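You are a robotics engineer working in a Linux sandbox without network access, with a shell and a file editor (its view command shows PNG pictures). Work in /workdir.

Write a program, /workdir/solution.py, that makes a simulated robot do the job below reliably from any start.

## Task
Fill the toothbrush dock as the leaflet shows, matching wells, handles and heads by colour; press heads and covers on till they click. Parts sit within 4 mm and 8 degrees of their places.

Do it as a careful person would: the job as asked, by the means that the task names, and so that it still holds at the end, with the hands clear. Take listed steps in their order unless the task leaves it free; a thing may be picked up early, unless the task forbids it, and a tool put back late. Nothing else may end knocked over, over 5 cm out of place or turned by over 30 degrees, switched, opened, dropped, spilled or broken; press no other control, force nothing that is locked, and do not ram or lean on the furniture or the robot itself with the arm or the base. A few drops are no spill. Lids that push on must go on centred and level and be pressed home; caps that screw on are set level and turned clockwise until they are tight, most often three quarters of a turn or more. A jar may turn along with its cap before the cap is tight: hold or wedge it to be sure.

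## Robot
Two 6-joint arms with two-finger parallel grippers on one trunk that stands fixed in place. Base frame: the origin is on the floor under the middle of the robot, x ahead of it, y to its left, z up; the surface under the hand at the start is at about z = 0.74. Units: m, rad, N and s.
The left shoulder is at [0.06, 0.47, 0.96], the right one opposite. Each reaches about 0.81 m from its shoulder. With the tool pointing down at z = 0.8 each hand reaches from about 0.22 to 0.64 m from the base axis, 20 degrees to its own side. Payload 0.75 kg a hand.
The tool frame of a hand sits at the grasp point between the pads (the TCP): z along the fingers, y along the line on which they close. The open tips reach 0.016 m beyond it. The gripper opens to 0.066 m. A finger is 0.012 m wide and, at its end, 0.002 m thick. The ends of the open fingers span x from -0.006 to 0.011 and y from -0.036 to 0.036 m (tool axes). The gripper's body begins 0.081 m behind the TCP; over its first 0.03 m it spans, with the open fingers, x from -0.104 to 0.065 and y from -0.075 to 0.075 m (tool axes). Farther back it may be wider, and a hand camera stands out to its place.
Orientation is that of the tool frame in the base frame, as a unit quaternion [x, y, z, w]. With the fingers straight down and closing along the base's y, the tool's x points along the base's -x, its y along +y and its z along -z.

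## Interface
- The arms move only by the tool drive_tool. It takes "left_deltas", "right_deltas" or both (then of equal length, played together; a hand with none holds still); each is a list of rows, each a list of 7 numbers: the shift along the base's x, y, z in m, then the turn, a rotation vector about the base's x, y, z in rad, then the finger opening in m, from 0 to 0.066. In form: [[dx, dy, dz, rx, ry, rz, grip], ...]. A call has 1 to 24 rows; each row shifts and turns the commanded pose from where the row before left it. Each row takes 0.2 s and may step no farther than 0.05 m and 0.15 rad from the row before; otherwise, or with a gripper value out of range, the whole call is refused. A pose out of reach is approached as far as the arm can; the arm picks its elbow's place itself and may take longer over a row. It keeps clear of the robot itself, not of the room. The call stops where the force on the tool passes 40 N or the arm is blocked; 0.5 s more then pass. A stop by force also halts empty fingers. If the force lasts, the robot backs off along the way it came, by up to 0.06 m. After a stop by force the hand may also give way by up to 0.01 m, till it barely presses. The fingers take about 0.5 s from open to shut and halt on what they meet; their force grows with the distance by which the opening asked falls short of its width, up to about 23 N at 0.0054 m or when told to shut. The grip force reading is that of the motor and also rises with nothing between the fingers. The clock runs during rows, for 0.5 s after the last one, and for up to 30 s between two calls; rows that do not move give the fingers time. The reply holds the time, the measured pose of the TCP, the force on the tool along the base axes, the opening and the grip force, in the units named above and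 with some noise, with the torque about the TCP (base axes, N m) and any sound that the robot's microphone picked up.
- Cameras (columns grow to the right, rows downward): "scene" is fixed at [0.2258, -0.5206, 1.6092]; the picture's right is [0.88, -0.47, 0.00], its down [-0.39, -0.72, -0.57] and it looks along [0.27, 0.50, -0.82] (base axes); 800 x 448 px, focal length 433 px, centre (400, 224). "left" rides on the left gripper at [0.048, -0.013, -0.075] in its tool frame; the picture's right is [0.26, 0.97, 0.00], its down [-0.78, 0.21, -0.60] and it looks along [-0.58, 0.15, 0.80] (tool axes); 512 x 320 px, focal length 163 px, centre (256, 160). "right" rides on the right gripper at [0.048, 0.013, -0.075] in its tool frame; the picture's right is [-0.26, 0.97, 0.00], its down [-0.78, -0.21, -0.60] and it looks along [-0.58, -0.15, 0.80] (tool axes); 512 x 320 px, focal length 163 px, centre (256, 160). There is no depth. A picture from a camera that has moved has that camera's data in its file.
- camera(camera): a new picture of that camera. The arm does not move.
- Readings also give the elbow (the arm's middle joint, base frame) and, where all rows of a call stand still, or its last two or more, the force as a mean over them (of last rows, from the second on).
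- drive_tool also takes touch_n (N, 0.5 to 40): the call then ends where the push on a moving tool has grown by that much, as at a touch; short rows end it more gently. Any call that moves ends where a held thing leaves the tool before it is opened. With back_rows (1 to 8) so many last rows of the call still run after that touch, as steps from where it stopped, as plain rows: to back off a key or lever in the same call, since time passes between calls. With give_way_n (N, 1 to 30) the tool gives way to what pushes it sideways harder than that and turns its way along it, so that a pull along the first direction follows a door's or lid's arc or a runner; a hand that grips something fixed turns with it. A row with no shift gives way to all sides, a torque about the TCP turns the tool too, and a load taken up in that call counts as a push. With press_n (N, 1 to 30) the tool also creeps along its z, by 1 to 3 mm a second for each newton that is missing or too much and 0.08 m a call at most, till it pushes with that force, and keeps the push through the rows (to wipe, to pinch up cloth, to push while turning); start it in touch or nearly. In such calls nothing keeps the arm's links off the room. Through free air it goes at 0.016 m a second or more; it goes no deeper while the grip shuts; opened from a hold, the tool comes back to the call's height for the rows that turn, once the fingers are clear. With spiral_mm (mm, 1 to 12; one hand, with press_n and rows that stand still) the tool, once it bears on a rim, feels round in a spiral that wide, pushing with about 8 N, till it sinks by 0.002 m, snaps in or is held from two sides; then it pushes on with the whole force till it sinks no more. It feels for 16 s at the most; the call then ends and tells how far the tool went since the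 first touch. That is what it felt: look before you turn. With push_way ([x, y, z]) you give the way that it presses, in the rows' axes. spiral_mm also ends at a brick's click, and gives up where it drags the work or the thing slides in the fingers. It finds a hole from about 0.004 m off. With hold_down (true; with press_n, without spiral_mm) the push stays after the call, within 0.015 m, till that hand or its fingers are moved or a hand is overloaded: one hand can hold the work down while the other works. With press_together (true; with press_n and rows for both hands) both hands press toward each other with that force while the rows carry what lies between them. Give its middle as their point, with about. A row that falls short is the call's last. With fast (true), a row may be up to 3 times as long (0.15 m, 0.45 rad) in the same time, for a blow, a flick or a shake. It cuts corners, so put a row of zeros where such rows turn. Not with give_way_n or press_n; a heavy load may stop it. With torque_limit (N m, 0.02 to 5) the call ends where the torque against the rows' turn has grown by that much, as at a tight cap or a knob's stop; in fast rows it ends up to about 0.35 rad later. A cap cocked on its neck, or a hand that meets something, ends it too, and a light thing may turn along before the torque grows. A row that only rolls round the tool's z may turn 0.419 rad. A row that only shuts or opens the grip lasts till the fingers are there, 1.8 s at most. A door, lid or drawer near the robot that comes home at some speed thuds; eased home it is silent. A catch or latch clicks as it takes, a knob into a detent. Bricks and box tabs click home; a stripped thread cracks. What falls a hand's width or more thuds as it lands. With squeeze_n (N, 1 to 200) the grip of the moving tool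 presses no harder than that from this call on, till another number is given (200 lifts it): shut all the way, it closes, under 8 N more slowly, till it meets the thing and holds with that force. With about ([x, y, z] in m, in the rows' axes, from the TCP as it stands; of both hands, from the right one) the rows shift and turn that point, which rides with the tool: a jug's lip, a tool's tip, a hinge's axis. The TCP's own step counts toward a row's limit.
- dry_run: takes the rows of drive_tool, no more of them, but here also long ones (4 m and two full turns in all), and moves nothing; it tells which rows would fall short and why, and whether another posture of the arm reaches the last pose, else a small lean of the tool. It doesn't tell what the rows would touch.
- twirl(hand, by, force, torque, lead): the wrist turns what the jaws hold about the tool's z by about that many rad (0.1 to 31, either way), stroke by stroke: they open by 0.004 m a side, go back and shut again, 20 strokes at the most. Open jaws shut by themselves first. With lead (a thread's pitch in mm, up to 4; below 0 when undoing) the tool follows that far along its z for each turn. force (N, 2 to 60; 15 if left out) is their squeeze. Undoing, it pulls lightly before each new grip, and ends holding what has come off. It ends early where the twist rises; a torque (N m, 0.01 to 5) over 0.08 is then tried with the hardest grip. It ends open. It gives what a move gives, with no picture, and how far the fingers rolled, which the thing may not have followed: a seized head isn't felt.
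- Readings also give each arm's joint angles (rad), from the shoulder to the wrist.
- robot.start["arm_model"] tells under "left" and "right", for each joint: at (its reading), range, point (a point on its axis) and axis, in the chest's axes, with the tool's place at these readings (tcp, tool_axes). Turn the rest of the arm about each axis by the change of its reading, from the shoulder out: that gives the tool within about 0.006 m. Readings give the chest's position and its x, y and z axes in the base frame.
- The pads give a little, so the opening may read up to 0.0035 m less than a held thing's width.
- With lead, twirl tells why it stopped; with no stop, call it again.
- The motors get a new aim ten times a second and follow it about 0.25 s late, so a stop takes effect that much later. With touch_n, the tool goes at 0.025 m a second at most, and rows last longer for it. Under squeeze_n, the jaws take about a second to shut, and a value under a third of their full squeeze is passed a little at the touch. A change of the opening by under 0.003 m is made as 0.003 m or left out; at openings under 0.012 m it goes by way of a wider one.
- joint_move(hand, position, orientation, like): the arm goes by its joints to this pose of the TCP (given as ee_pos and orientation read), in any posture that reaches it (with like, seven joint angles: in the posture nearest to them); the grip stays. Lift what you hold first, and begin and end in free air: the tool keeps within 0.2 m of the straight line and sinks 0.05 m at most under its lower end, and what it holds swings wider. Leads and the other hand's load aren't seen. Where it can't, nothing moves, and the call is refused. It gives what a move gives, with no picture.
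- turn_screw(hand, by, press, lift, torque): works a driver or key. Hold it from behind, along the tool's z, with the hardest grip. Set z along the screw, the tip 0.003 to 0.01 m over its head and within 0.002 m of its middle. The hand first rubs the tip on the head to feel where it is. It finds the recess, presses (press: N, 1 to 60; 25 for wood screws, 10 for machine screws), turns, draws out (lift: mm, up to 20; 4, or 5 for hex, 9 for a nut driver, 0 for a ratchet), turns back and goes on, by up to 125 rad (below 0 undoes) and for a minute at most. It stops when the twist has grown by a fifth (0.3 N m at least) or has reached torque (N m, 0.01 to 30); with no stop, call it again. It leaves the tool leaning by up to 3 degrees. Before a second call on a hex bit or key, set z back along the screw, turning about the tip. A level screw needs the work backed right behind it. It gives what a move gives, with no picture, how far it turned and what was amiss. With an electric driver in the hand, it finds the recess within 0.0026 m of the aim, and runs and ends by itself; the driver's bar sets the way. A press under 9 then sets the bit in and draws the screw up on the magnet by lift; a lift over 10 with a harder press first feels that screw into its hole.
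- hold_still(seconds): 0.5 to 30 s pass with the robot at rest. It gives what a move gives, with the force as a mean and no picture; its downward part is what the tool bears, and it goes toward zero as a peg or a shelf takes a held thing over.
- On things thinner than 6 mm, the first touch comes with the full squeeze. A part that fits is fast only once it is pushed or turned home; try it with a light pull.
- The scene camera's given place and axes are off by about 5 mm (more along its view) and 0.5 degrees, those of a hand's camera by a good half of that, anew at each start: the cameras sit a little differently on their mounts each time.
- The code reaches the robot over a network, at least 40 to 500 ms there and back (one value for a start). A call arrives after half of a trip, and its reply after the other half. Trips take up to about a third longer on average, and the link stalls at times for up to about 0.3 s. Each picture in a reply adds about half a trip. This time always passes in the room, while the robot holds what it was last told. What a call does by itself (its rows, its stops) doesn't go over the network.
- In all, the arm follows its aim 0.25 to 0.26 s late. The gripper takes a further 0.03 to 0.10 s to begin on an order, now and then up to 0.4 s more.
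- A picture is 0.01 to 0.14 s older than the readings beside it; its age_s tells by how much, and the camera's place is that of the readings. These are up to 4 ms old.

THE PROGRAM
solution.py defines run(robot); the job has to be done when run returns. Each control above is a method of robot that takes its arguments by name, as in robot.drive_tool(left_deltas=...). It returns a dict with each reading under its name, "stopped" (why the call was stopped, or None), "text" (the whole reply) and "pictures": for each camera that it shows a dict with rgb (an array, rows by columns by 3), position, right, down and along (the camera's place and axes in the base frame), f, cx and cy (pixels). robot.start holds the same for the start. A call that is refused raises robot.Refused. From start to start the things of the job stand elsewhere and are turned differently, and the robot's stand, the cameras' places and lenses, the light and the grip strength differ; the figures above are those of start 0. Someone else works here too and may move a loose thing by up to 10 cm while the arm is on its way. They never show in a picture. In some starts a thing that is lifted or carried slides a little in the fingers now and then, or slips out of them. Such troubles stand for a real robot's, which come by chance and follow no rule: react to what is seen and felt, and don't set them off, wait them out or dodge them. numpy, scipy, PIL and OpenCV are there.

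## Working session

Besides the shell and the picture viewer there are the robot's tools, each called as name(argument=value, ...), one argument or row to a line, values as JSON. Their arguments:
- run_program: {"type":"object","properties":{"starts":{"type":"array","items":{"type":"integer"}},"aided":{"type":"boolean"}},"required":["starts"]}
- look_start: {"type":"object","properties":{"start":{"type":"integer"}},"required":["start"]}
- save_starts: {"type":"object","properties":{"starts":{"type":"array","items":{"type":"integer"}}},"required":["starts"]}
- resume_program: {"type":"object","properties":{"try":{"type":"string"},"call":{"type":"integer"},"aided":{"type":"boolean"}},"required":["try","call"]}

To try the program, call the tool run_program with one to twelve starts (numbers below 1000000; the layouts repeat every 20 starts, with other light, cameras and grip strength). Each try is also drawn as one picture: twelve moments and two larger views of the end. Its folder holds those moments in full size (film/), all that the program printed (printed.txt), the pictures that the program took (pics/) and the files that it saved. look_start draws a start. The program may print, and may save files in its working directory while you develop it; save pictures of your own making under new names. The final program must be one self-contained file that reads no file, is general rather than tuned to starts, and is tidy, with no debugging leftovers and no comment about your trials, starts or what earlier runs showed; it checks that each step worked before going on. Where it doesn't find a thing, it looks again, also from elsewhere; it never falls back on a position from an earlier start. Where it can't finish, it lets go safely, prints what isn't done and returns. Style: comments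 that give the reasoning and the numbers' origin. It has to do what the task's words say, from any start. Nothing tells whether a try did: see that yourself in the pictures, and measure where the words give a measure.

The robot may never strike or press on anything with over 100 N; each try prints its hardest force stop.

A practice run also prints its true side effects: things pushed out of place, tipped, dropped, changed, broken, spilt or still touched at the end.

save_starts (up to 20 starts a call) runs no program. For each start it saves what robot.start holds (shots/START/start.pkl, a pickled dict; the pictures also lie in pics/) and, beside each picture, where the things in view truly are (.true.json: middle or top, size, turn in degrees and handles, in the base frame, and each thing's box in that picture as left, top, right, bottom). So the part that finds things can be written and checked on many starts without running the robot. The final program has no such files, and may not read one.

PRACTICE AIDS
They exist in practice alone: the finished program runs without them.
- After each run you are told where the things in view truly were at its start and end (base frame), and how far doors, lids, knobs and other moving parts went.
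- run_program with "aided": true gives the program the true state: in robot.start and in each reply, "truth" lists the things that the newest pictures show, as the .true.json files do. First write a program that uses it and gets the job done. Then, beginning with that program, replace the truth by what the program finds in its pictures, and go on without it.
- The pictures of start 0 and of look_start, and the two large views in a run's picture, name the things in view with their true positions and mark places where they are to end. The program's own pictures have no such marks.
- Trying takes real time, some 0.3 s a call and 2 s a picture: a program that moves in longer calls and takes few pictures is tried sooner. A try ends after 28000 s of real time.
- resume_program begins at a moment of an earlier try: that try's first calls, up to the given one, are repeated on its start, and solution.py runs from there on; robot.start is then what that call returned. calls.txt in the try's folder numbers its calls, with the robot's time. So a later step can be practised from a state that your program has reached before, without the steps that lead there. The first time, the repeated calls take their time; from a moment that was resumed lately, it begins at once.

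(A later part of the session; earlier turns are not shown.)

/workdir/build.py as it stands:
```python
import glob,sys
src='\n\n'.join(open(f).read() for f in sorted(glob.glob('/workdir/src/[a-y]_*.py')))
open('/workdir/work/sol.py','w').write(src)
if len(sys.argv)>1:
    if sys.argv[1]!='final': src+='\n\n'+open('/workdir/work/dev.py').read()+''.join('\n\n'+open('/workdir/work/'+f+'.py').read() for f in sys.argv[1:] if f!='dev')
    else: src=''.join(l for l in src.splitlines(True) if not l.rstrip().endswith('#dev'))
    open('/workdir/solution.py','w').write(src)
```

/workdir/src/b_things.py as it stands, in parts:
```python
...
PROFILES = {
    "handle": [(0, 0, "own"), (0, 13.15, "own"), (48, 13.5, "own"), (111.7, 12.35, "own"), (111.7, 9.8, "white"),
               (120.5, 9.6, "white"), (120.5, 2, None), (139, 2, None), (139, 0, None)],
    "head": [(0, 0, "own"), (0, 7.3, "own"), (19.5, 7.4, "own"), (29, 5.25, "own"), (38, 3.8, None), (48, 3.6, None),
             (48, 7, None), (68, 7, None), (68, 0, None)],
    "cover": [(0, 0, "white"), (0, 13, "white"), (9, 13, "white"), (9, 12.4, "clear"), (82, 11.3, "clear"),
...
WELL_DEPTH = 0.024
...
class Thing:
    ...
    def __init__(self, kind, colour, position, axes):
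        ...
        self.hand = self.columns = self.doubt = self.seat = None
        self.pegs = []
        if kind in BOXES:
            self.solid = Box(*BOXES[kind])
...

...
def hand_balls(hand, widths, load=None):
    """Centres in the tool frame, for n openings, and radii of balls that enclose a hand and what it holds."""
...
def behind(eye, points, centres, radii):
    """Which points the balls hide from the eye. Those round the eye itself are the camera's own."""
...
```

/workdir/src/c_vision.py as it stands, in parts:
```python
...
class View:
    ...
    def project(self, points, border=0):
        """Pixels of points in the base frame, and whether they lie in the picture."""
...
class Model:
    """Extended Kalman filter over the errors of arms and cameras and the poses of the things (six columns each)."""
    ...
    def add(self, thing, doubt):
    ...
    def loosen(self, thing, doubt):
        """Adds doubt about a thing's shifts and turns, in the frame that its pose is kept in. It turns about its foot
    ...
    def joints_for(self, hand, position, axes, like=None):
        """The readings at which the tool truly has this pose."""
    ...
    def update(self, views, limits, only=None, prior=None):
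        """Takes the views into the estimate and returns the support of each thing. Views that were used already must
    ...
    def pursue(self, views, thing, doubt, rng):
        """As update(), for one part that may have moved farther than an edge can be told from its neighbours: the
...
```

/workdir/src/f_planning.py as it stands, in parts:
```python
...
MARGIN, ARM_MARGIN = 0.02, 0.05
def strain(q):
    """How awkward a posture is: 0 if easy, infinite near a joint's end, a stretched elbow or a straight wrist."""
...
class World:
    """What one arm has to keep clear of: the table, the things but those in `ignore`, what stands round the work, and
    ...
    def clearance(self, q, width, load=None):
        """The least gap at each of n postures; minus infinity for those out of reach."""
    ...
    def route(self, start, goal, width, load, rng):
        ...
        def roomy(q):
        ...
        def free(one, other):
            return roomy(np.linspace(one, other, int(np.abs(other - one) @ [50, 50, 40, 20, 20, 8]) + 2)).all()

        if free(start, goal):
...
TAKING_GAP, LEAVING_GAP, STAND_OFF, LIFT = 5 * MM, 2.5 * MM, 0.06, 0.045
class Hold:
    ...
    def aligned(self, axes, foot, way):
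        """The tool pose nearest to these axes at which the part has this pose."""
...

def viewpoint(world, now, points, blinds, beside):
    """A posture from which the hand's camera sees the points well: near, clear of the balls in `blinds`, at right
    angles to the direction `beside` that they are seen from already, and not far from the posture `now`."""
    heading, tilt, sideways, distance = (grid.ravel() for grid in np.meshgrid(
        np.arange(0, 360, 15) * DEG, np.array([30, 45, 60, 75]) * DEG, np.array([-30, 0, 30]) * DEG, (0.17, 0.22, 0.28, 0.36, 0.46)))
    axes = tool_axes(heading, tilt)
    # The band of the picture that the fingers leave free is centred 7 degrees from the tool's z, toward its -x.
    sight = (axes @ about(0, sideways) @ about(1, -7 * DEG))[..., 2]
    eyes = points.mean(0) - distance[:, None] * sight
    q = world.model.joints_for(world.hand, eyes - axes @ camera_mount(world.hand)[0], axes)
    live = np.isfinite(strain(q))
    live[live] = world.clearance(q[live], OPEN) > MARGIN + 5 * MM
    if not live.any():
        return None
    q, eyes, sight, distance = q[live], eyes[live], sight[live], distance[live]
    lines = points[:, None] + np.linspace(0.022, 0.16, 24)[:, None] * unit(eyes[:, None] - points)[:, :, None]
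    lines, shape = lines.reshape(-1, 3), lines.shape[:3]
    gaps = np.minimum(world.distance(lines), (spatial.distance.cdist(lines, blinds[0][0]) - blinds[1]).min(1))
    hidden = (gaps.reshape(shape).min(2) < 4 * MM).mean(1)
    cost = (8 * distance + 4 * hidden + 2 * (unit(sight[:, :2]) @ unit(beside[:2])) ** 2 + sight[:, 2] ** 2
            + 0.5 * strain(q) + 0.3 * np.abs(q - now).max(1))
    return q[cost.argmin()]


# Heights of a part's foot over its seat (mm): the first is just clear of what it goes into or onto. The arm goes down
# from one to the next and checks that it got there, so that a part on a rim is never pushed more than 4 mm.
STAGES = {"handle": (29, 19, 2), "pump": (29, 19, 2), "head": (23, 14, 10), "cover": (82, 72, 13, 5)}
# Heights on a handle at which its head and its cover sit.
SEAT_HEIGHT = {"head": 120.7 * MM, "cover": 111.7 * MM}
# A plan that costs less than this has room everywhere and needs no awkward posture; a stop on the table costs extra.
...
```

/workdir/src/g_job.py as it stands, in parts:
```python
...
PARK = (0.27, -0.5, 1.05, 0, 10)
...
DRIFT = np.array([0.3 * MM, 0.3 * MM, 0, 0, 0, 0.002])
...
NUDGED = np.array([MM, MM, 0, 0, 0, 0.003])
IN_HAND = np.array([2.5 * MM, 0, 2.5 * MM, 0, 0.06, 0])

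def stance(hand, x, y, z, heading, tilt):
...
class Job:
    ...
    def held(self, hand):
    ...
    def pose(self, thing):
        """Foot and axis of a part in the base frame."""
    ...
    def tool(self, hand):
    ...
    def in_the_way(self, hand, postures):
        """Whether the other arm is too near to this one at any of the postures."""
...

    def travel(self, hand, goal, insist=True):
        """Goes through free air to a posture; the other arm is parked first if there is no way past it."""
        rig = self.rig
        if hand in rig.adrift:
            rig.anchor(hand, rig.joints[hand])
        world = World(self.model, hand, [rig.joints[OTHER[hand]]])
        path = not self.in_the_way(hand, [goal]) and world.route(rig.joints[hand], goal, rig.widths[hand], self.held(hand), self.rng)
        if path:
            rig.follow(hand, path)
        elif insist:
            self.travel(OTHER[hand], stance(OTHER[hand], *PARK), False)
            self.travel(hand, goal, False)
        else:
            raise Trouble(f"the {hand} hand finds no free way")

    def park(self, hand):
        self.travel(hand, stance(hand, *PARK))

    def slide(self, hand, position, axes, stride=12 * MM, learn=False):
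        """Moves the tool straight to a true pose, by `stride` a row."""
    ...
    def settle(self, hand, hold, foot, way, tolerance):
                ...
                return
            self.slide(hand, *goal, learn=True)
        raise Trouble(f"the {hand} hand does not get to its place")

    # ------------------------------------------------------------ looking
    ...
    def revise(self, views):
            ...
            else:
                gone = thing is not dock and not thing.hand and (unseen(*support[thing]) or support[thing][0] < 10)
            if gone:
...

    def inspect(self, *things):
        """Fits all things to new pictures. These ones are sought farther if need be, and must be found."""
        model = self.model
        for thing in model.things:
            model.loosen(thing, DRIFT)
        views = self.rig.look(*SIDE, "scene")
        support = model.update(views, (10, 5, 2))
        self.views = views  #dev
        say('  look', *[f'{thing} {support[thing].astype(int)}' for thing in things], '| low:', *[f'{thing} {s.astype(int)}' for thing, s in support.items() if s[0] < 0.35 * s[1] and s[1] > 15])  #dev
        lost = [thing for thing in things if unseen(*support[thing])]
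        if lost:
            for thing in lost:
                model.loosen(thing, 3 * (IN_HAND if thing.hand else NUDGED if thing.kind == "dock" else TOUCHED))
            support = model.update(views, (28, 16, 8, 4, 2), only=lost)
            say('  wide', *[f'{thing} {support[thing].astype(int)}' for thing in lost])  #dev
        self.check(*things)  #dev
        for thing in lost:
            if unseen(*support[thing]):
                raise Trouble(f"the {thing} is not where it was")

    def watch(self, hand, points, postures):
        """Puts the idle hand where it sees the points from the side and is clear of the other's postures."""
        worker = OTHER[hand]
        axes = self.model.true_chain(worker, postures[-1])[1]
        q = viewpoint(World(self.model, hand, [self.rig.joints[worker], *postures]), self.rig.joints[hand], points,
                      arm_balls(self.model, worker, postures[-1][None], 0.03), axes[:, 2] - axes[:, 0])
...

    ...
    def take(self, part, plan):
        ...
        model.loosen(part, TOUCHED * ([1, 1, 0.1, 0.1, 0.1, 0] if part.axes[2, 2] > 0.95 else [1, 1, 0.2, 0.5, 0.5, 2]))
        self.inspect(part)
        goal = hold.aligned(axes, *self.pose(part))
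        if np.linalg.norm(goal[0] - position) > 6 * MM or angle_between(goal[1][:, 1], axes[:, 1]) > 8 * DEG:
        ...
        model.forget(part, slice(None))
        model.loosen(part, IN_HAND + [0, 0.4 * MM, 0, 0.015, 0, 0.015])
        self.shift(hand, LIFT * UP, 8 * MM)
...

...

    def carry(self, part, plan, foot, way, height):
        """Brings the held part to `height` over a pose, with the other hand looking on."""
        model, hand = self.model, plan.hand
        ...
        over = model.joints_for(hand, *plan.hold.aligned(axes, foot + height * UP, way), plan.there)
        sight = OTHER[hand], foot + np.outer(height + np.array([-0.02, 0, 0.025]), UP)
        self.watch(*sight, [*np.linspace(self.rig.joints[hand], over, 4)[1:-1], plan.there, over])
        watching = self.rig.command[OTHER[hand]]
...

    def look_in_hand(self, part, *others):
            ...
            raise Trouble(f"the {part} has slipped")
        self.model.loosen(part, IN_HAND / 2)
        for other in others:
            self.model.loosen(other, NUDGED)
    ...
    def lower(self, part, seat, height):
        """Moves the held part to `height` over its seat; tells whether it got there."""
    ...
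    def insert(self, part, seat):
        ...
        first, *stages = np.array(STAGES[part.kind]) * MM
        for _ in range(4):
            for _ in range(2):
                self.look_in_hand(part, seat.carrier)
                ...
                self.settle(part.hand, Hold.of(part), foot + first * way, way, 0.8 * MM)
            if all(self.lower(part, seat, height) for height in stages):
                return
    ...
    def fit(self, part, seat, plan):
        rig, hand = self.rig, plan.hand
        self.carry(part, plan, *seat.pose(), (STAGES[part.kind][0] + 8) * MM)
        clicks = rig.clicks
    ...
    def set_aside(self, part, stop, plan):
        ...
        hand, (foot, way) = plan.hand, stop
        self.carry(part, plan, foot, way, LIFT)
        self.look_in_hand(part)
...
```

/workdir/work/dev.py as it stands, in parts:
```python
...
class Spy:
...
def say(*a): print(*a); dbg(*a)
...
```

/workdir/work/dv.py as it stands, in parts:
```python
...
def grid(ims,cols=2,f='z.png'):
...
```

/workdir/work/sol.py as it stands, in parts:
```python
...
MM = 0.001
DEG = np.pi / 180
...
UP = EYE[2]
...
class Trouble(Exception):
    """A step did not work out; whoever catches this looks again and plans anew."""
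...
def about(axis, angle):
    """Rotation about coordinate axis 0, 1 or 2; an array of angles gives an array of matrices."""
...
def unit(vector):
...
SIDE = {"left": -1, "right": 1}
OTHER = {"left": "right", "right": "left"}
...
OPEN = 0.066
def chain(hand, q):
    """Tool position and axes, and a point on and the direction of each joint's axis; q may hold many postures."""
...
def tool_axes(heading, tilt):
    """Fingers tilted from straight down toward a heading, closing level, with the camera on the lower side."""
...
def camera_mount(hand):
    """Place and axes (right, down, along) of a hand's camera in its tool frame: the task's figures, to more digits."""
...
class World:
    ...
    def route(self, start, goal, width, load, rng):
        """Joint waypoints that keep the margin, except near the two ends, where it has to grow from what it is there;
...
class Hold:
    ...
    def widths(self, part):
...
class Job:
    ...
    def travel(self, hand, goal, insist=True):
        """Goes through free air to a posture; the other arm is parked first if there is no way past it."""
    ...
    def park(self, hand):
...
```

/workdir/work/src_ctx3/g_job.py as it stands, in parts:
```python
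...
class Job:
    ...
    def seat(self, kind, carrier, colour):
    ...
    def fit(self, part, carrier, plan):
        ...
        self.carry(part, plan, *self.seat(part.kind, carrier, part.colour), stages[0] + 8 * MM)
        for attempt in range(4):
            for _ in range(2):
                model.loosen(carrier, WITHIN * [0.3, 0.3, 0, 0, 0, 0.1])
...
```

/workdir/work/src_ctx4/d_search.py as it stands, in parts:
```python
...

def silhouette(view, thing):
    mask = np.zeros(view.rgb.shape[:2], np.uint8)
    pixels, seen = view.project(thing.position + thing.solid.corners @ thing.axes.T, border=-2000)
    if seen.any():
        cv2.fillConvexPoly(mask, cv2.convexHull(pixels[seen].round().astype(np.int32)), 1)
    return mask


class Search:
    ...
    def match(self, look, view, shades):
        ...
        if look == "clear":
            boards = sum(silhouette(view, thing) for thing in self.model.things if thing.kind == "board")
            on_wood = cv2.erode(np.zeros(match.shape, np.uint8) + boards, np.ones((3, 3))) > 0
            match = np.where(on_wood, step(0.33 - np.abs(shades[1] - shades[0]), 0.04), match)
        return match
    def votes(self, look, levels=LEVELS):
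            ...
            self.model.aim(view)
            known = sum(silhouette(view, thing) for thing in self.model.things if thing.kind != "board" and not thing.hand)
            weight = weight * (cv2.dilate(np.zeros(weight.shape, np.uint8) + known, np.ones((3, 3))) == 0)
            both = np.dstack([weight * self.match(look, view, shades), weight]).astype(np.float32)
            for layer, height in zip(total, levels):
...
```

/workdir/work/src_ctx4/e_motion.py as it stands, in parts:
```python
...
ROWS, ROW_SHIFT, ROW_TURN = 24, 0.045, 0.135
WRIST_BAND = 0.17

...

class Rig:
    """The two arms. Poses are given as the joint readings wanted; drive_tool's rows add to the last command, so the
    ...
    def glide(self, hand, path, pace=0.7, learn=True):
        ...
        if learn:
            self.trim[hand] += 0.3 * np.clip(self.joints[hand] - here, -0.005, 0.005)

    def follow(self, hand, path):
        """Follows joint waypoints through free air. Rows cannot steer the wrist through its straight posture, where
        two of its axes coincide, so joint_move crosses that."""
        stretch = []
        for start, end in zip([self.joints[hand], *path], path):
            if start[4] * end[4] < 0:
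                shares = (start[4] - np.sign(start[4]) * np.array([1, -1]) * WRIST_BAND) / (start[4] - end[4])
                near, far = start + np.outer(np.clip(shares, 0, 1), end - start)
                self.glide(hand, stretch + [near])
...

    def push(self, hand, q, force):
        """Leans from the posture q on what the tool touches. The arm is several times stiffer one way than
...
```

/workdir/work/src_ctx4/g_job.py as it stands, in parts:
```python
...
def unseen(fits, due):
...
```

```bash
cd /workdir; python3 - <<'E'
e=open('src/e_motion.py').read()
i=e.index('    def follow(self'); j=e.index('    def push(self')
e=e[:i]+'''    def follow(self, hand, path):
        """Follows joint waypoints through free air."""
        self.glide(hand, [q for leg in zip([self.joints[hand], *path], path) for q in legs(*leg)[1:]])
        if np.abs(self.joints[hand] - path[-1]).max() > 0.1:
            self.adrift.add(hand)
            raise Trouble(f"the {hand} arm went astray")

'''+e[j:]
e=e.replace('''class Rig:''','''def legs(start, end):
    """The postures between which the joints move evenly. In the straight wrist two axes coincide, and rows, which
    steer the tool, no longer steer the joints; so the wrist pitches through that posture while all else waits."""
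    if start[4] * end[4] >= 0:
        return [start, end]
    straight = start + (end - start) * start[4] / (start[4] - end[4])
    return [start, *(straight + np.outer(np.sign(start[4]) * WRIST_BAND, np.eye(6)[4])), end]


class Rig:''')
e=e.replace('WRIST_BAND = 0.17','WRIST_BAND = np.array([0.2, -0.16])')
open('src/e_motion.py','w').write(e)
f=open('src/f_planning.py').read()
f=f.replace('''            return roomy(np.linspace(one, other, int(np.abs(other - one) @ [50, 50, 40, 20, 20, 8]) + 2)).all()
''','''            return all(roomy(np.linspace(a, b, int(np.abs(b - a) @ [50, 50, 40, 20, 20, 8]) + 2)).all()
                       for a, b in itertools.pairwise(legs(one, other)))
''')
open('src/f_planning.py','w').write(f)
E
python3 --version; cat > work/p_cross.py <<'E'
def run(robot):
    job=Job(Spy(robot)); rig=job.rig; rng=np.random.default_rng(int(robot.start['left_ee_pos'][0]*1e4))
    for hand in SIDE: job.park(hand)
    for hand in SIDE:
        w=World(job.model,hand); n=0
        while n<14:
            q=np.array([rng.uniform(-.3,.7),rng.uniform(-.5,.5),rng.uniform(1.2,2.3),rng.uniform(-2,2),-np.sign(rig.joints[hand][4])*rng.uniform(.25,1.5),rng.uniform(-2,2)])
            if chain(hand,q)[0][2]<1.0 or w.clearance(q[None],OPEN)[0]<.08: continue
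            n+=1; a=rig.joints[hand].copy()
            try:
                job.travel(hand,q); print(hand,'ok',np.round(np.abs(rig.joints[hand]-q).max(),3),'t %.0f'%rig.reply['t'])
            except Trouble as e: print(hand,e,a,q,rig.joints[hand])
        job.park(hand)
E
python3 build.py p_cross
```

```text
Python 3.13.15
```

run_program(
  starts=[1,2],
  aided=true,
)

```text
start 1: the program ran to its end; ended at 273 s after 69 calls; force stops 0; side effects: none; picture: runs/015_start1/film.png
truly, at the start (base frame, m): toothbrush dock middle [0.514, 0.008, 0.758], turned 37.0 degrees; blue toothbrush handle middle [0.551, 0.297, 0.817], turned -86.0 degrees; pink toothbrush handle middle [0.546, 0.368, 0.817], turned -86.0 degrees; green toothbrush handle middle [0.556, 0.225, 0.817], turned -86.0 degrees; yellow toothbrush handle middle [0.488, 0.256, 0.817], turned -86.0 degrees; toothpaste pump middle [0.489, 0.349, 0.811], turned -50.0 degrees; blue brush head middle [0.487, -0.241, 0.782], turned -87.0 degrees; brush cover middle [0.411, -0.33, 0.753], turned -154.0 degrees; pink brush head middle [0.492, -0.341, 0.782], turned -87.0 degrees; brush cover middle [0.557, -0.421, 0.753], turned 71.0 degrees; green brush head middle [0.485, -0.191, 0.782], turned -87.0 degrees; brush cover middle [0.446, -0.452, 0.753], turned -121.0 degrees; yellow brush head middle [0.49, -0.291, 0.782], turned -87.0 degrees; brush cover middle [0.341, -0.228, 0.753], turned -156.0 degrees; handle board middle [0.518, 0.294, 0.744], turned -86.0 degrees; brush head board middle [0.52, -0.265, 0.749], turned -87.0 degrees
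truly, at the end (base frame, m): toothbrush dock middle [0.514, 0.008, 0.758], turned 37.0 degrees; blue toothbrush handle middle [0.551, 0.297, 0.817], turned -86.0 degrees; pink toothbrush handle middle [0.546, 0.368, 0.817], turned -86.0 degrees; green toothbrush handle middle [0.556, 0.225, 0.817], turned -86.0 degrees; yellow toothbrush handle middle [0.488, 0.256, 0.817], turned -86.0 degrees; toothpaste pump middle [0.489, 0.349, 0.811], turned -50.0 degrees; blue brush head middle [0.487, -0.241, 0.782], turned -87.0 degrees; brush cover middle [0.411, -0.33, 0.753], turned -154.0 degrees; pink brush head middle [0.492, -0.341, 0.782], turned -87.0 degrees; brush cover middle [0.557, -0.421, 0.753], turned 71.0 degrees; green brush head middle [0.485, -0.191, 0.782], turned -87.0 degrees; brush cover middle [0.446, -0.452, 0.753], turned -121.0 degrees; yellow brush head middle [0.49, -0.291, 0.782], turned -87.0 degrees; brush cover middle [0.341, -0.228, 0.753], turned -156.0 degrees; handle board middle [0.518, 0.294, 0.744], turned -86.0 degrees
left ok 0.004 t 20
left ok 0.003 t 27
left ok 0.005 t 39
left ok 0.002 t 48
left ok 0.005 t 57
left ok 0.007 t 64
left ok 0.005 t 72
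left ok 0.005 t 85
left ok 0.007 t 97
left ok 0.008 t 109
left ok 0.006 t 119
left ok 0.01 t 128
left ok 0.006 t 135
left ok 0.008 t 144
right ok 0.003 t 160
right ok 0.009 t 170
right ok 0.007 t 175
right ok 0.007 t 182
right ok 0.007 t 189
right ok 0.006 t 197
right ok 0.008 t 205
right ok 0.019 t 211
right ok 0.003 t 221
right ok 0.01 t 233
right ok 0.007 t 245
right ok 0.006 t 253
right ok 0.007 t 261
right ok 0.025 t 269

start 2: the program ran to its end; ended at 248 s after 58 calls; force stops 0; side effects: none; picture: runs/015_start2/film.png
truly, at the start (base frame, m): toothbrush dock middle [0.491, 0.146, 0.758], turned -169.0 degrees; blue toothbrush handle middle [0.555, 0.37, 0.817], turned -93.0 degrees; pink toothbrush handle middle [0.559, 0.442, 0.817], turned -93.0 degrees; green toothbrush handle middle [0.552, 0.298, 0.817], turned -93.0 degrees; yellow toothbrush handle middle [0.488, 0.337, 0.817], turned -93.0 degrees; toothpaste pump middle [0.49, 0.428, 0.811], turned -116.0 degrees; blue brush head middle [0.5, -0.182, 0.782], turned -84.0 degrees; brush cover middle [0.43, -0.161, 0.753], turned -145.0 degrees; pink brush head middle [0.511, -0.281, 0.782], turned -84.0 degrees; brush cover middle [0.47, -0.346, 0.753], turned 96.0 degrees; green brush head middle [0.495, -0.132, 0.782], turned -84.0 degrees; brush cover middle [0.531, -0.38, 0.753], turned 49.0 degrees; yellow brush head middle [0.506, -0.232, 0.782], turned -84.0 degrees; brush cover middle [0.428, -0.238, 0.753], turned -167.0 degrees; brush head board middle [0.535, -0.203, 0.749], turned -84.0 degrees; handle board middle [0.522, 0.372, 0.744], turned -93.0 degrees
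truly, at the end (base frame, m): toothbrush dock middle [0.491, 0.146, 0.758], turned -169.0 degrees; blue toothbrush handle middle [0.555, 0.37, 0.817], turned -93.0 degrees; pink toothbrush handle middle [0.559, 0.442, 0.817], turned -93.0 degrees; green toothbrush handle middle [0.552, 0.298, 0.817], turned -93.0 degrees; yellow toothbrush handle middle [0.488, 0.337, 0.817], turned -93.0 degrees; toothpaste pump middle [0.49, 0.428, 0.811], turned -116.0 degrees; blue brush head middle [0.5, -0.182, 0.782], turned -84.0 degrees; brush cover middle [0.43, -0.161, 0.753], turned -145.0 degrees; pink brush head middle [0.511, -0.281, 0.782], turned -84.0 degrees; brush cover middle [0.47, -0.346, 0.753], turned 96.0 degrees; green brush head middle [0.495, -0.132, 0.782], turned -84.0 degrees; brush cover middle [0.531, -0.38, 0.753], turned 49.0 degrees; yellow brush head middle [0.506, -0.232, 0.782], turned -84.0 degrees; brush cover middle [0.428, -0.238, 0.753], turned -167.0 degrees; handle board middle [0.522, 0.372, 0.744], turned -93.0 degrees
left ok 0.007 t 19
left ok 0.006 t 24
left ok 0.011 t 29
left ok 0.008 t 39
left ok 0.009 t 52
left ok 0.005 t 60
left ok 0.017 t 69
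left ok 0.012 t 78
left ok 0.003 t 89
left ok 0.006 t 96
left ok 0.008 t 108
left ok 0.013 t 116
  !! 28 left hand out of reach, approached as far as the arm can: row 13 (row 13: the arm can't take that pose from this posture; short by 0.017 m and 0.087 rad)
left the left arm fell short: out of reach [ 0.4 -0.4  2.1 -1.3  1.   1.8] [-0.1 -0.   2.   0.6 -1.2  0.7] [ 0.2 -0.2  2.1 -0.5  0.   1.4]
left ok 0.007 t 126
right ok 0.009 t 142
right ok 0.004 t 153
right ok 0.003 t 161
right ok 0.01 t 167
right ok 0.003 t 176
right ok 0.008 t 184
right ok 0.006 t 192
right ok 0.003 t 199
right ok 0.008 t 208
right ok 0.011 t 213
right ok 0.004 t 218
right ok 0.006 t 226
right ok 0.004 t 235
right ok 0.008 t 242
```

```bash
cd /workdir; python3 - <<'E'
e=open('src/e_motion.py').read()
e=e.replace('WRIST_BAND = np.array([0.2, -0.16])','''# The wrist pitches through its straight posture from this far to that far: five rows, none of which ends there.
WRIST_BAND = np.array([0.23, -0.23])''')
e=e.replace("self.trim[hand] += 0.3 * np.clip","self.trim[hand] += 0.2 * np.clip")
open('src/e_motion.py','w').write(e)

f=open('src/f_planning.py').read()
i=f.index('def viewpoint'); j=f.index("# Heights of a part's foot over its seat")
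f=f[:i]+'''def viewpoint(world, now, points, blinds, beside):
    """A posture from which the hand's camera sees the points well: near, clear of the balls in `blinds`, at right
    angles to the direction `beside` that they are seen from already, and not far from the posture `now`."""
    # The part of the picture that the fingers leave free lies 7 to 18 degrees from the tool's z, toward its -x.
    heading, tilt, sideways, pitch, distance = (grid.ravel() for grid in np.meshgrid(
        np.arange(0, 360, 15), (30, 45, 60, 75), (-30, -10, 10, 30), (-7, -18), (0.17, 0.22, 0.28, 0.36, 0.46)))
    axes, (offset, mount) = tool_axes(heading * DEG, tilt * DEG), camera_mount(world.hand)
    sight = (axes @ about(0, sideways * DEG) @ about(1, pitch * DEG))[..., 2]
    eyes = points.mean(0) - distance[:, None] * sight
    q = world.model.joints_for(world.hand, eyes - axes @ offset, axes)
    live = np.isfinite(strain(q))
    live[live] = world.clearance(q[live], OPEN) > MARGIN + 5 * MM
    if not live.any():
        return None
    q, axes, eyes, sight, distance = q[live], axes[live], eyes[live], sight[live], distance[live]
    rays, (centres, radii) = (points - eyes[:, None]) @ axes, hand_balls(world.hand, OPEN)
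    # The picture spans 1.57 by 0.98 focal lengths to each side; a sixth of that is left as a border.
    hidden = (np.abs(rays @ mount[:, :2]) > [1.3, 0.82] * (rays @ mount[:, 2:])).any(2)
    hidden |= behind(offset, offset + rays, centres[0], radii + 4 * MM)
    lines = points[:, None] + np.linspace(0.022, 0.16, 24)[:, None] * unit(eyes[:, None] - points)[:, :, None]
    lines, shape = lines.reshape(-1, 3), lines.shape[:3]
    gaps = np.minimum(world.distance(lines), (spatial.distance.cdist(lines, blinds[0][0]) - blinds[1]).min(1))
    hidden |= gaps.reshape(shape).min(2) < 4 * MM
    cost = (8 * distance + 5 * hidden.mean(1) + 2 * (unit(sight[:, :2]) @ unit(beside[:2])) ** 2 + sight[:, 2] ** 2
            + 0.5 * strain(q) + 0.3 * np.abs(q - now).max(1))
    return q[cost.argmin()]


'''+f[j:]
open('src/f_planning.py','w').write(f)

d=open('src/d_search.py').read()
d=d.replace('''def silhouette(view, thing):
    mask = np.zeros(view.rgb.shape[:2], np.uint8)
    pixels, seen = view.project(thing.position + thing.solid.corners @ thing.axes.T, border=-2000)
    if seen.any():
        cv2.fillConvexPoly(mask, cv2.convexHull(pixels[seen].round().astype(np.int32)), 1)
    return mask
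''','''def silhouettes(model, view, things):
    mask = np.zeros(view.rgb.shape[:2], np.uint8)
    for thing in things:
        position, axes, _ = model.pose(thing, view.joints)
        pixels, seen = view.project(position + thing.solid.corners @ axes.T, border=-2000)
        if seen.any():
            cv2.fillConvexPoly(mask, cv2.convexHull(pixels[seen].round().astype(np.int32)), 1)
    return mask
''')
d=d.replace('''            boards = sum(silhouette(view, thing) for thing in self.model.things if thing.kind == "board")
            on_wood = cv2.erode(np.zeros(match.shape, np.uint8) + boards, np.ones((3, 3))) > 0
''','''            boards = silhouettes(self.model, view, [thing for thing in self.model.things if thing.kind == "board"])
            on_wood = cv2.erode(boards, np.ones((3, 3))) > 0
''')
d=d.replace('''            known = sum(silhouette(view, thing) for thing in self.model.things if thing.kind != "board" and not thing.hand)
            weight = weight * (cv2.dilate(np.zeros(weight.shape, np.uint8) + known, np.ones((3, 3))) == 0)
''','''            known = silhouettes(self.model, view, [thing for thing in self.model.things if thing.kind != "board"])
            weight = weight * (cv2.dilate(known, np.ones((3, 3))) == 0)
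''')
open('src/d_search.py','w').write(d)

g=open('src/g_job.py').read()
i=g.index('    def inspect(self'); j=g.index('    def watch(self')
g=g[:i]+'''    def inspect(self, *things):
        """Fits all things to new pictures and gives their support. These ones, and all loose parts, must not be
        missing where they should show."""
        model = self.model
        resting = [thing for thing in model.things if not thing.hand]
        for thing in resting:
            model.loosen(thing, DRIFT)
        views = self.rig.look(*SIDE, "scene")
        support = model.update(views, (10, 5, 2), only=resting)
        for part in filter(None, map(self.held, SIDE)):
            support[part] = model.pursue(views, part, IN_HAND, self.rng)
        self.views = views  #dev
        say('  look', *[f'{thing} {np.int_(support[thing])}' for thing in things], '| low:', *[f'{thing} {np.int_(s)}' for thing, s in support.items() if s[0] < 0.35 * s[1] and s[1] > 15])  #dev
        self.check(*things)  #dev
        for thing in model.things:
            if (thing in things or thing.kind in PROFILES and not thing.seat) and unseen(*support[thing]):
                self.lose(thing)
        return support

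    def lose(self, thing):
        """A loose part is then sought anew in the next survey; till then it still counts as something in the way."""
        thing.lost = thing.kind in PROFILES and not thing.hand and not thing.seat
        raise Trouble(f"the {thing} is not where it was")

'''+g[j:]
g=g.replace('''                gone = thing is not dock and not thing.hand and (unseen(*support[thing]) or support[thing][0] < 10)''',
'''                gone = thing is not dock and not thing.hand and (thing.lost or support[thing][0] < 0.3 * support[thing][1] + 5)''')
g=g.replace('''        self.inspect(part)
        goal = hold.aligned(axes, *self.pose(part))''','''        # From this near, more than half of a part's outline fits. Less will do once a survey has found it there again.
        fits, due = self.inspect(part)[part]
        if fits < max((0.5 - 0.1 * self.mishaps) * due, 25):
            self.lose(part)
        goal = hold.aligned(axes, *self.pose(part))''')
g=g.replace('''        self.model.loosen(part, IN_HAND / 2)
        for other''','''        for other''')
g=g.replace('''        model.loosen(part, IN_HAND + [0, 0.4 * MM, 0, 0.015, 0, 0.015])''','''        model.loosen(part, [MM, 0.4 * MM, MM, 0.015, 0.02, 0.015])''')
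g=g.replace('''IN_HAND = np.array([2.5 * MM, 0, 2.5 * MM, 0, 0.06, 0])''','''IN_HAND = np.array([1.5 * MM, 0, 1.5 * MM, 0, 0.05, 0])''')
g=g.replace('''            self.slide(hand, *goal, learn=True)
        raise Trouble(f"the {hand} hand does not get to its place")''','''            self.slide(hand, *goal, learn=True)
        if np.linalg.norm(self.tool(hand)[0] - goal[0]) > 4 * MM:
            raise Trouble(f"the {hand} hand does not get to its place")''')
g=g.replace('''        sight = OTHER[hand], foot + np.outer(height + np.array([-0.02, 0, 0.025]), UP)
''','''        sight = OTHER[hand], foot + np.outer(np.linspace(lowest, height + 0.055, 6), UP)
''')
g=g.replace('''    def carry(self, part, plan, foot, way, height):
        """Brings the held part to `height` over a pose, with the other hand looking on."""''','''    def carry(self, part, plan, foot, way, lowest, height):
        """Brings the held part to `height` over a pose; the other hand watches it and what lies below, to `lowest`."""''')
g=g.replace('''        self.carry(part, plan, *seat.pose(), (STAGES[part.kind][0] + 8) * MM)''','''        self.carry(part, plan, *seat.pose(), -0.03 if part.kind in SEAT_HEIGHT else WELL_DEPTH + 3 * MM,
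                   (STAGES[part.kind][0] + 8) * MM)''')
g=g.replace('''        self.carry(part, plan, foot, way, LIFT)''','''        self.carry(part, plan, foot, way, 0, LIFT)''')
g=g.replace('''            if all(self.lower(part, seat, height) for height in stages):''','''            # A stage may also be missed by the arm's own scatter, so each gets a second command.
            if all(self.lower(part, seat, height) or self.lower(part, seat, height - MM) for height in stages):''')
open('src/g_job.py','w').write(g)
b=open('src/b_things.py').read()
b=b.replace("        self.pegs = []\n","        self.pegs, self.lost = [], False\n")
open('src/b_things.py','w').write(b)
E
sed -i 's/n<14/n<30/' work/p_cross.py; sed -i "s/job.travel(hand,q); print(hand,'ok'.*/job.travel(hand,q); print(int(1e3*np.abs(rig.joints[hand]-q).max()),end=' ')/" work/p_cross.py; python3 build.py p_cross; grep -n "def lower" -A7 src/g_job.py
```

```text
293:    def lower(self, part, seat, height):
294-        """Moves the held part to `height` over its seat; tells whether it got there."""
295-        foot, way = seat.pose()
296-        self.slide(part.hand, *Hold.of(part).aligned(self.tool(part.hand)[1], foot + height * way, way), 4 * MM)
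297-        say('  stage %.0f' % (height * 1e3), (self.pose(part)[0] - foot) * 1e3, np.array(self.rig.reply[part.hand + '_contact_force']))  #dev
298-        return self.height(part, seat) < height + 3 * MM
299-
300-    def insert(self, part, seat):
```

run_program(
  starts=[1,2],
  aided=true,
)

```text
start 1: the program ran to its end; ended at 545 s after 133 calls; force stops 0; side effects: none; picture: runs/016_start1/film.png
truly, at the start (base frame, m): toothbrush dock middle [0.514, 0.008, 0.758], turned 37.0 degrees; blue toothbrush handle middle [0.551, 0.297, 0.817], turned -86.0 degrees; pink toothbrush handle middle [0.546, 0.368, 0.817], turned -86.0 degrees; green toothbrush handle middle [0.556, 0.225, 0.817], turned -86.0 degrees; yellow toothbrush handle middle [0.488, 0.256, 0.817], turned -86.0 degrees; toothpaste pump middle [0.489, 0.349, 0.811], turned -50.0 degrees; blue brush head middle [0.487, -0.241, 0.782], turned -87.0 degrees; brush cover middle [0.411, -0.33, 0.753], turned -154.0 degrees; pink brush head middle [0.492, -0.341, 0.782], turned -87.0 degrees; brush cover middle [0.557, -0.421, 0.753], turned 71.0 degrees; green brush head middle [0.485, -0.191, 0.782], turned -87.0 degrees; brush cover middle [0.446, -0.452, 0.753], turned -121.0 degrees; yellow brush head middle [0.49, -0.291, 0.782], turned -87.0 degrees; brush cover middle [0.341, -0.228, 0.753], turned -156.0 degrees; handle board middle [0.518, 0.294, 0.744], turned -86.0 degrees; brush head board middle [0.52, -0.265, 0.749], turned -87.0 degrees
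truly, at the end (base frame, m): toothbrush dock middle [0.514, 0.008, 0.758], turned 37.0 degrees; blue toothbrush handle middle [0.551, 0.297, 0.817], turned -86.0 degrees; pink toothbrush handle middle [0.546, 0.368, 0.817], turned -86.0 degrees; green toothbrush handle middle [0.556, 0.225, 0.817], turned -86.0 degrees; yellow toothbrush handle middle [0.488, 0.256, 0.817], turned -86.0 degrees; toothpaste pump middle [0.489, 0.349, 0.811], turned -50.0 degrees; blue brush head middle [0.487, -0.241, 0.782], turned -87.0 degrees; brush cover middle [0.411, -0.33, 0.753], turned -154.0 degrees; pink brush head middle [0.492, -0.341, 0.782], turned -87.0 degrees; brush cover middle [0.557, -0.421, 0.753], turned 71.0 degrees; green brush head middle [0.485, -0.191, 0.782], turned -87.0 degrees; brush cover middle [0.446, -0.452, 0.753], turned -121.0 degrees; yellow brush head middle [0.49, -0.291, 0.782], turned -87.0 degrees; brush cover middle [0.341, -0.228, 0.753], turned -156.0 degrees; handle board middle [0.518, 0.294, 0.744], turned -86.0 degrees
3 9 7 2 3 7 4 5 11 5 4 5 3 6 7 19   !! 42 left hand out of reach, approached as far as the arm can: row 11 (row 11: the arm can't take that pose from this posture; short by 0.008 m and 0.035 rad)
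left the left arm fell short: out of reach [-0.1 -0.4  1.7 -1.8  0.3  0.9] [ 0.4 -0.3  1.5 -1.6 -0.3  1.7] [ 0.2 -0.4  1.6 -1.8  0.   1.4]
7 12 4 8 10 19 5 7 7 9 13 5 6 3 5 10 5 3 4 8 7 6 10 4 8 4 3 6 2 2 13 10 5 11 5 4 5 11 7 4 3 8 6

start 2: the program ran to its end; ended at 549 s after 124 calls; force stops 0; side effects: none; picture: runs/016_start2/film.png
truly, at the start (base frame, m): toothbrush dock middle [0.491, 0.146, 0.758], turned -169.0 degrees; blue toothbrush handle middle [0.555, 0.37, 0.817], turned -93.0 degrees; pink toothbrush handle middle [0.559, 0.442, 0.817], turned -93.0 degrees; green toothbrush handle middle [0.552, 0.298, 0.817], turned -93.0 degrees; yellow toothbrush handle middle [0.488, 0.337, 0.817], turned -93.0 degrees; toothpaste pump middle [0.49, 0.428, 0.811], turned -116.0 degrees; blue brush head middle [0.5, -0.182, 0.782], turned -84.0 degrees; brush cover middle [0.43, -0.161, 0.753], turned -145.0 degrees; pink brush head middle [0.511, -0.281, 0.782], turned -84.0 degrees; brush cover middle [0.47, -0.346, 0.753], turned 96.0 degrees; green brush head middle [0.495, -0.132, 0.782], turned -84.0 degrees; brush cover middle [0.531, -0.38, 0.753], turned 49.0 degrees; yellow brush head middle [0.506, -0.232, 0.782], turned -84.0 degrees; brush cover middle [0.428, -0.238, 0.753], turned -167.0 degrees; brush head board middle [0.535, -0.203, 0.749], turned -84.0 degrees; handle board middle [0.522, 0.372, 0.744], turned -93.0 degrees
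truly, at the end (base frame, m): toothbrush dock middle [0.491, 0.146, 0.758], turned -169.0 degrees; blue toothbrush handle middle [0.555, 0.37, 0.817], turned -93.0 degrees; pink toothbrush handle middle [0.559, 0.442, 0.817], turned -93.0 degrees; green toothbrush handle middle [0.552, 0.298, 0.817], turned -93.0 degrees; yellow toothbrush handle middle [0.488, 0.337, 0.817], turned -93.0 degrees; toothpaste pump middle [0.49, 0.428, 0.811], turned -116.0 degrees; blue brush head middle [0.5, -0.182, 0.782], turned -84.0 degrees; brush cover middle [0.43, -0.161, 0.753], turned -145.0 degrees; pink brush head middle [0.511, -0.281, 0.782], turned -84.0 degrees; brush cover middle [0.47, -0.346, 0.753], turned 96.0 degrees; green brush head middle [0.495, -0.132, 0.782], turned -84.0 degrees; brush cover middle [0.531, -0.38, 0.753], turned 49.0 degrees; yellow brush head middle [0.506, -0.232, 0.782], turned -84.0 degrees; brush cover middle [0.428, -0.238, 0.753], turned -167.0 degrees; handle board middle [0.522, 0.372, 0.744], turned -93.0 degrees
3 6 6 5 10 3 18 3 4 8 5 6 3 25 5 7 11 14 8 5 4 8 29 23 5 19 23 22 12   !! 61 left hand out of reach, approached as far as the arm can: row 22 (row 22: the arm can't take that pose from this posture; short by 0.012 m and 0.052 rad)
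left the left arm fell short: out of reach [ 0.1 -0.3  1.3  0.  -1.2 -1.6] [ 0.6 -0.5  1.5 -1.3  0.5  0. ] [ 0.4 -0.4  1.5 -0.9 -0.  -0.5]
13 8 8 8 6 3 5 4 3 2 4 6 21 3 6 7 5 6 3 12 4 7 8 10 3 14 19 4 15   !! 121 right hand out of reach, approached as far as the arm can: row 16 (row 16: the arm can't take that pose from this posture; short by 0.007 m and 0.052 rad)
right the right arm fell short: out of reach [ 0.6  0.   1.8  1.1 -0.6 -0.2] [ 0.6 -0.   2.   1.9  0.3  0.8] [ 0.6 -0.   1.9  1.4 -0.   0.7]
```

```bash
cd /workdir; python3 - <<'E'
e=open('src/e_motion.py').read()
e=e.replace('''# The wrist pitches through its straight posture from this far to that far: five rows, none of which ends there.
WRIST_BAND = np.array([0.23, -0.23])''','''# The wrist pitches through its straight posture between these angles: five rows, none of which ends or halves there.
WRIST_BAND = np.array([-0.25, 0.2])''')
i=e.index('    if start[4] * end[4] >= 0:'); j=e.index('class Rig:')
e=e[:i]+'''    if start[4] * np.sign(end[4]) > 0.15:
        return [start, end]
    band = np.tile(start + (end - start) * np.clip(start[4] / (start[4] - end[4] + 1e-9), 0, 1), (2, 1))
    band[:, 4] = np.clip(np.sign(end[4]) * WRIST_BAND, *sorted([start[4], end[4]]))
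    return [start, *band, end]


'''+e[j:]
open('src/e_motion.py','w').write(e)
g=open('src/g_job.py').read()
i=g.index('    def travel(self'); j=g.index('    def park(self')
g=g[:i]+'''    def travel(self, hand, goal, insist=True):
        """Goes through free air to a posture. The other arm is parked if there is no way past it, and a move that
        falls short with nothing touched, as one through the straight wrist may, is taken up from where it ended."""
        rig = self.rig
        for attempt in range(4):
            if hand in rig.adrift:
                rig.anchor(hand, rig.joints[hand])
            world = World(self.model, hand, [rig.joints[OTHER[hand]]])
            path = not self.in_the_way(hand, [goal]) and world.route(rig.joints[hand], goal, rig.widths[hand],
                                                                     self.held(hand), self.rng)
            if path and rig.follow(hand, path):
                return
            if not path and insist:
                self.travel(OTHER[hand], stance(OTHER[hand], *PARK), False)
        raise Trouble(f"the {hand} hand finds no free way")

'''+g[j:]
g=g.replace("for attempt in range(4):\n            if hand in rig.adrift","for _ in range(4):\n            if hand in rig.adrift")
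open('src/g_job.py','w').write(g)
e=open('src/e_motion.py').read()
i=e.index('    def follow(self'); j=e.index('    def push(self')
e=e[:i]+'''    def follow(self, hand, path):
        """Follows joint waypoints through free air; tells whether the arm got there."""
        try:
            self.glide(hand, [q for leg in zip([self.joints[hand], *path], path) for q in legs(*leg)[1:]])
        except Trouble:
            if self.reply["stopped"]:
                raise
        if np.abs(self.joints[hand] - path[-1]).max() > 0.1:
            self.adrift.add(hand)
        return hand not in self.adrift

'''+e[j:]
open('src/e_motion.py','w').write(e)
E
python3 build.py p_cross
```

```text
(no output)
```

run_program(
  starts=[1,2],
  aided=true,
)

```text
start 1: the program ran to its end; ended at 551 s after 136 calls; force stops 0; side effects: none; picture: runs/017_start1/film.png
truly, at the start (base frame, m): toothbrush dock middle [0.514, 0.008, 0.758], turned 37.0 degrees; blue toothbrush handle middle [0.551, 0.297, 0.817], turned -86.0 degrees; pink toothbrush handle middle [0.546, 0.368, 0.817], turned -86.0 degrees; green toothbrush handle middle [0.556, 0.225, 0.817], turned -86.0 degrees; yellow toothbrush handle middle [0.488, 0.256, 0.817], turned -86.0 degrees; toothpaste pump middle [0.489, 0.349, 0.811], turned -50.0 degrees; blue brush head middle [0.487, -0.241, 0.782], turned -87.0 degrees; brush cover middle [0.411, -0.33, 0.753], turned -154.0 degrees; pink brush head middle [0.492, -0.341, 0.782], turned -87.0 degrees; brush cover middle [0.557, -0.421, 0.753], turned 71.0 degrees; green brush head middle [0.485, -0.191, 0.782], turned -87.0 degrees; brush cover middle [0.446, -0.452, 0.753], turned -121.0 degrees; yellow brush head middle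 [0.49, -0.291, 0.782], turned -87.0 degrees; brush cover middle [0.341, -0.228, 0.753], turned -156.0 degrees; handle board middle [0.518, 0.294, 0.744], turned -86.0 degrees; brush head board middle [0.52, -0.265, 0.749], turned -87.0 degrees
truly, at the end (base frame, m): toothbrush dock middle [0.514, 0.008, 0.758], turned 37.0 degrees; blue toothbrush handle middle [0.551, 0.297, 0.817], turned -86.0 degrees; pink toothbrush handle middle [0.546, 0.368, 0.817], turned -86.0 degrees; green toothbrush handle middle [0.556, 0.225, 0.817], turned -86.0 degrees; yellow toothbrush handle middle [0.488, 0.256, 0.817], turned -86.0 degrees; toothpaste pump middle [0.489, 0.349, 0.811], turned -50.0 degrees; blue brush head middle [0.487, -0.241, 0.782], turned -87.0 degrees; brush cover middle [0.411, -0.33, 0.753], turned -154.0 degrees; pink brush head middle [0.492, -0.341, 0.782], turned -87.0 degrees; brush cover middle [0.557, -0.421, 0.753], turned 71.0 degrees; green brush head middle [0.485, -0.191, 0.782], turned -87.0 degrees; brush cover middle [0.446, -0.452, 0.753], turned -121.0 degrees; yellow brush head middle [0.49, -0.291, 0.782], turned -87.0 degrees; brush cover middle [0.341, -0.228, 0.753], turned -156.0 degrees; handle board middle [0.518, 0.294, 0.744], turned -86.0 degrees
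4 9 5 4 3 7 4 2 7 4 9 3 6 7 2 19 4 11 7 5 10 7 6 4 10 9 14 17 9   !! 69 left hand out of reach, approached as far as the arm can: row 17 (row 17: the arm can't take that pose from this posture; short by 0.006 m and 0.035 rad)
4 12 21 4 4 5 5 5 7 2 8 4 5 7 5 6 6 6 3 3 11 3 5 7 5 6 15 15 6 4 3

start 2: the program ran to its end; ended at 555 s after 125 calls; force stops 0; side effects: none; picture: runs/017_start2/film.png
truly, at the start (base frame, m): toothbrush dock middle [0.491, 0.146, 0.758], turned -169.0 degrees; blue toothbrush handle middle [0.555, 0.37, 0.817], turned -93.0 degrees; pink toothbrush handle middle [0.559, 0.442, 0.817], turned -93.0 degrees; green toothbrush handle middle [0.552, 0.298, 0.817], turned -93.0 degrees; yellow toothbrush handle middle [0.488, 0.337, 0.817], turned -93.0 degrees; toothpaste pump middle [0.49, 0.428, 0.811], turned -116.0 degrees; blue brush head middle [0.5, -0.182, 0.782], turned -84.0 degrees; brush cover middle [0.43, -0.161, 0.753], turned -145.0 degrees; pink brush head middle [0.511, -0.281, 0.782], turned -84.0 degrees; brush cover middle [0.47, -0.346, 0.753], turned 96.0 degrees; green brush head middle [0.495, -0.132, 0.782], turned -84.0 degrees; brush cover middle [0.531, -0.38, 0.753], turned 49.0 degrees; yellow brush head middle [0.506, -0.232, 0.782], turned -84.0 degrees; brush cover middle [0.428, -0.238, 0.753], turned -167.0 degrees; brush head board middle [0.535, -0.203, 0.749], turned -84.0 degrees; handle board middle [0.522, 0.372, 0.744], turned -93.0 degrees
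truly, at the end (base frame, m): toothbrush dock middle [0.491, 0.146, 0.758], turned -169.0 degrees; blue toothbrush handle middle [0.555, 0.37, 0.817], turned -93.0 degrees; pink toothbrush handle middle [0.559, 0.442, 0.817], turned -93.0 degrees; green toothbrush handle middle [0.552, 0.298, 0.817], turned -93.0 degrees; yellow toothbrush handle middle [0.488, 0.337, 0.817], turned -93.0 degrees; toothpaste pump middle [0.49, 0.428, 0.811], turned -116.0 degrees; blue brush head middle [0.5, -0.182, 0.782], turned -84.0 degrees; brush cover middle [0.43, -0.161, 0.753], turned -145.0 degrees; pink brush head middle [0.511, -0.281, 0.782], turned -84.0 degrees; brush cover middle [0.47, -0.346, 0.753], turned 96.0 degrees; green brush head middle [0.495, -0.132, 0.782], turned -84.0 degrees; brush cover middle [0.531, -0.38, 0.753], turned 49.0 degrees; yellow brush head middle [0.506, -0.232, 0.782], turned -84.0 degrees; brush cover middle [0.428, -0.238, 0.753], turned -167.0 degrees; handle board middle [0.522, 0.372, 0.744], turned -93.0 degrees
5 4 5 10 4 4 7 5 4 8 6 9 9 38 8 6 8 15 10 8 7 3 18 8 9 7 13 4 5 11 18 12 10 3 4 11 4 4 12 28 2 2 16 8 10 5 9 6 7 5 9 10 16 12 3 10 6 7 20   !! 121 right hand out of reach, approached as far as the arm can: row 16 (row 16: the arm can't take that pose from this posture; short by 0.007 m and 0.035 rad)
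6
```

```bash
cd /workdir
python3 build.py p_all
```

```text
(no output)
```

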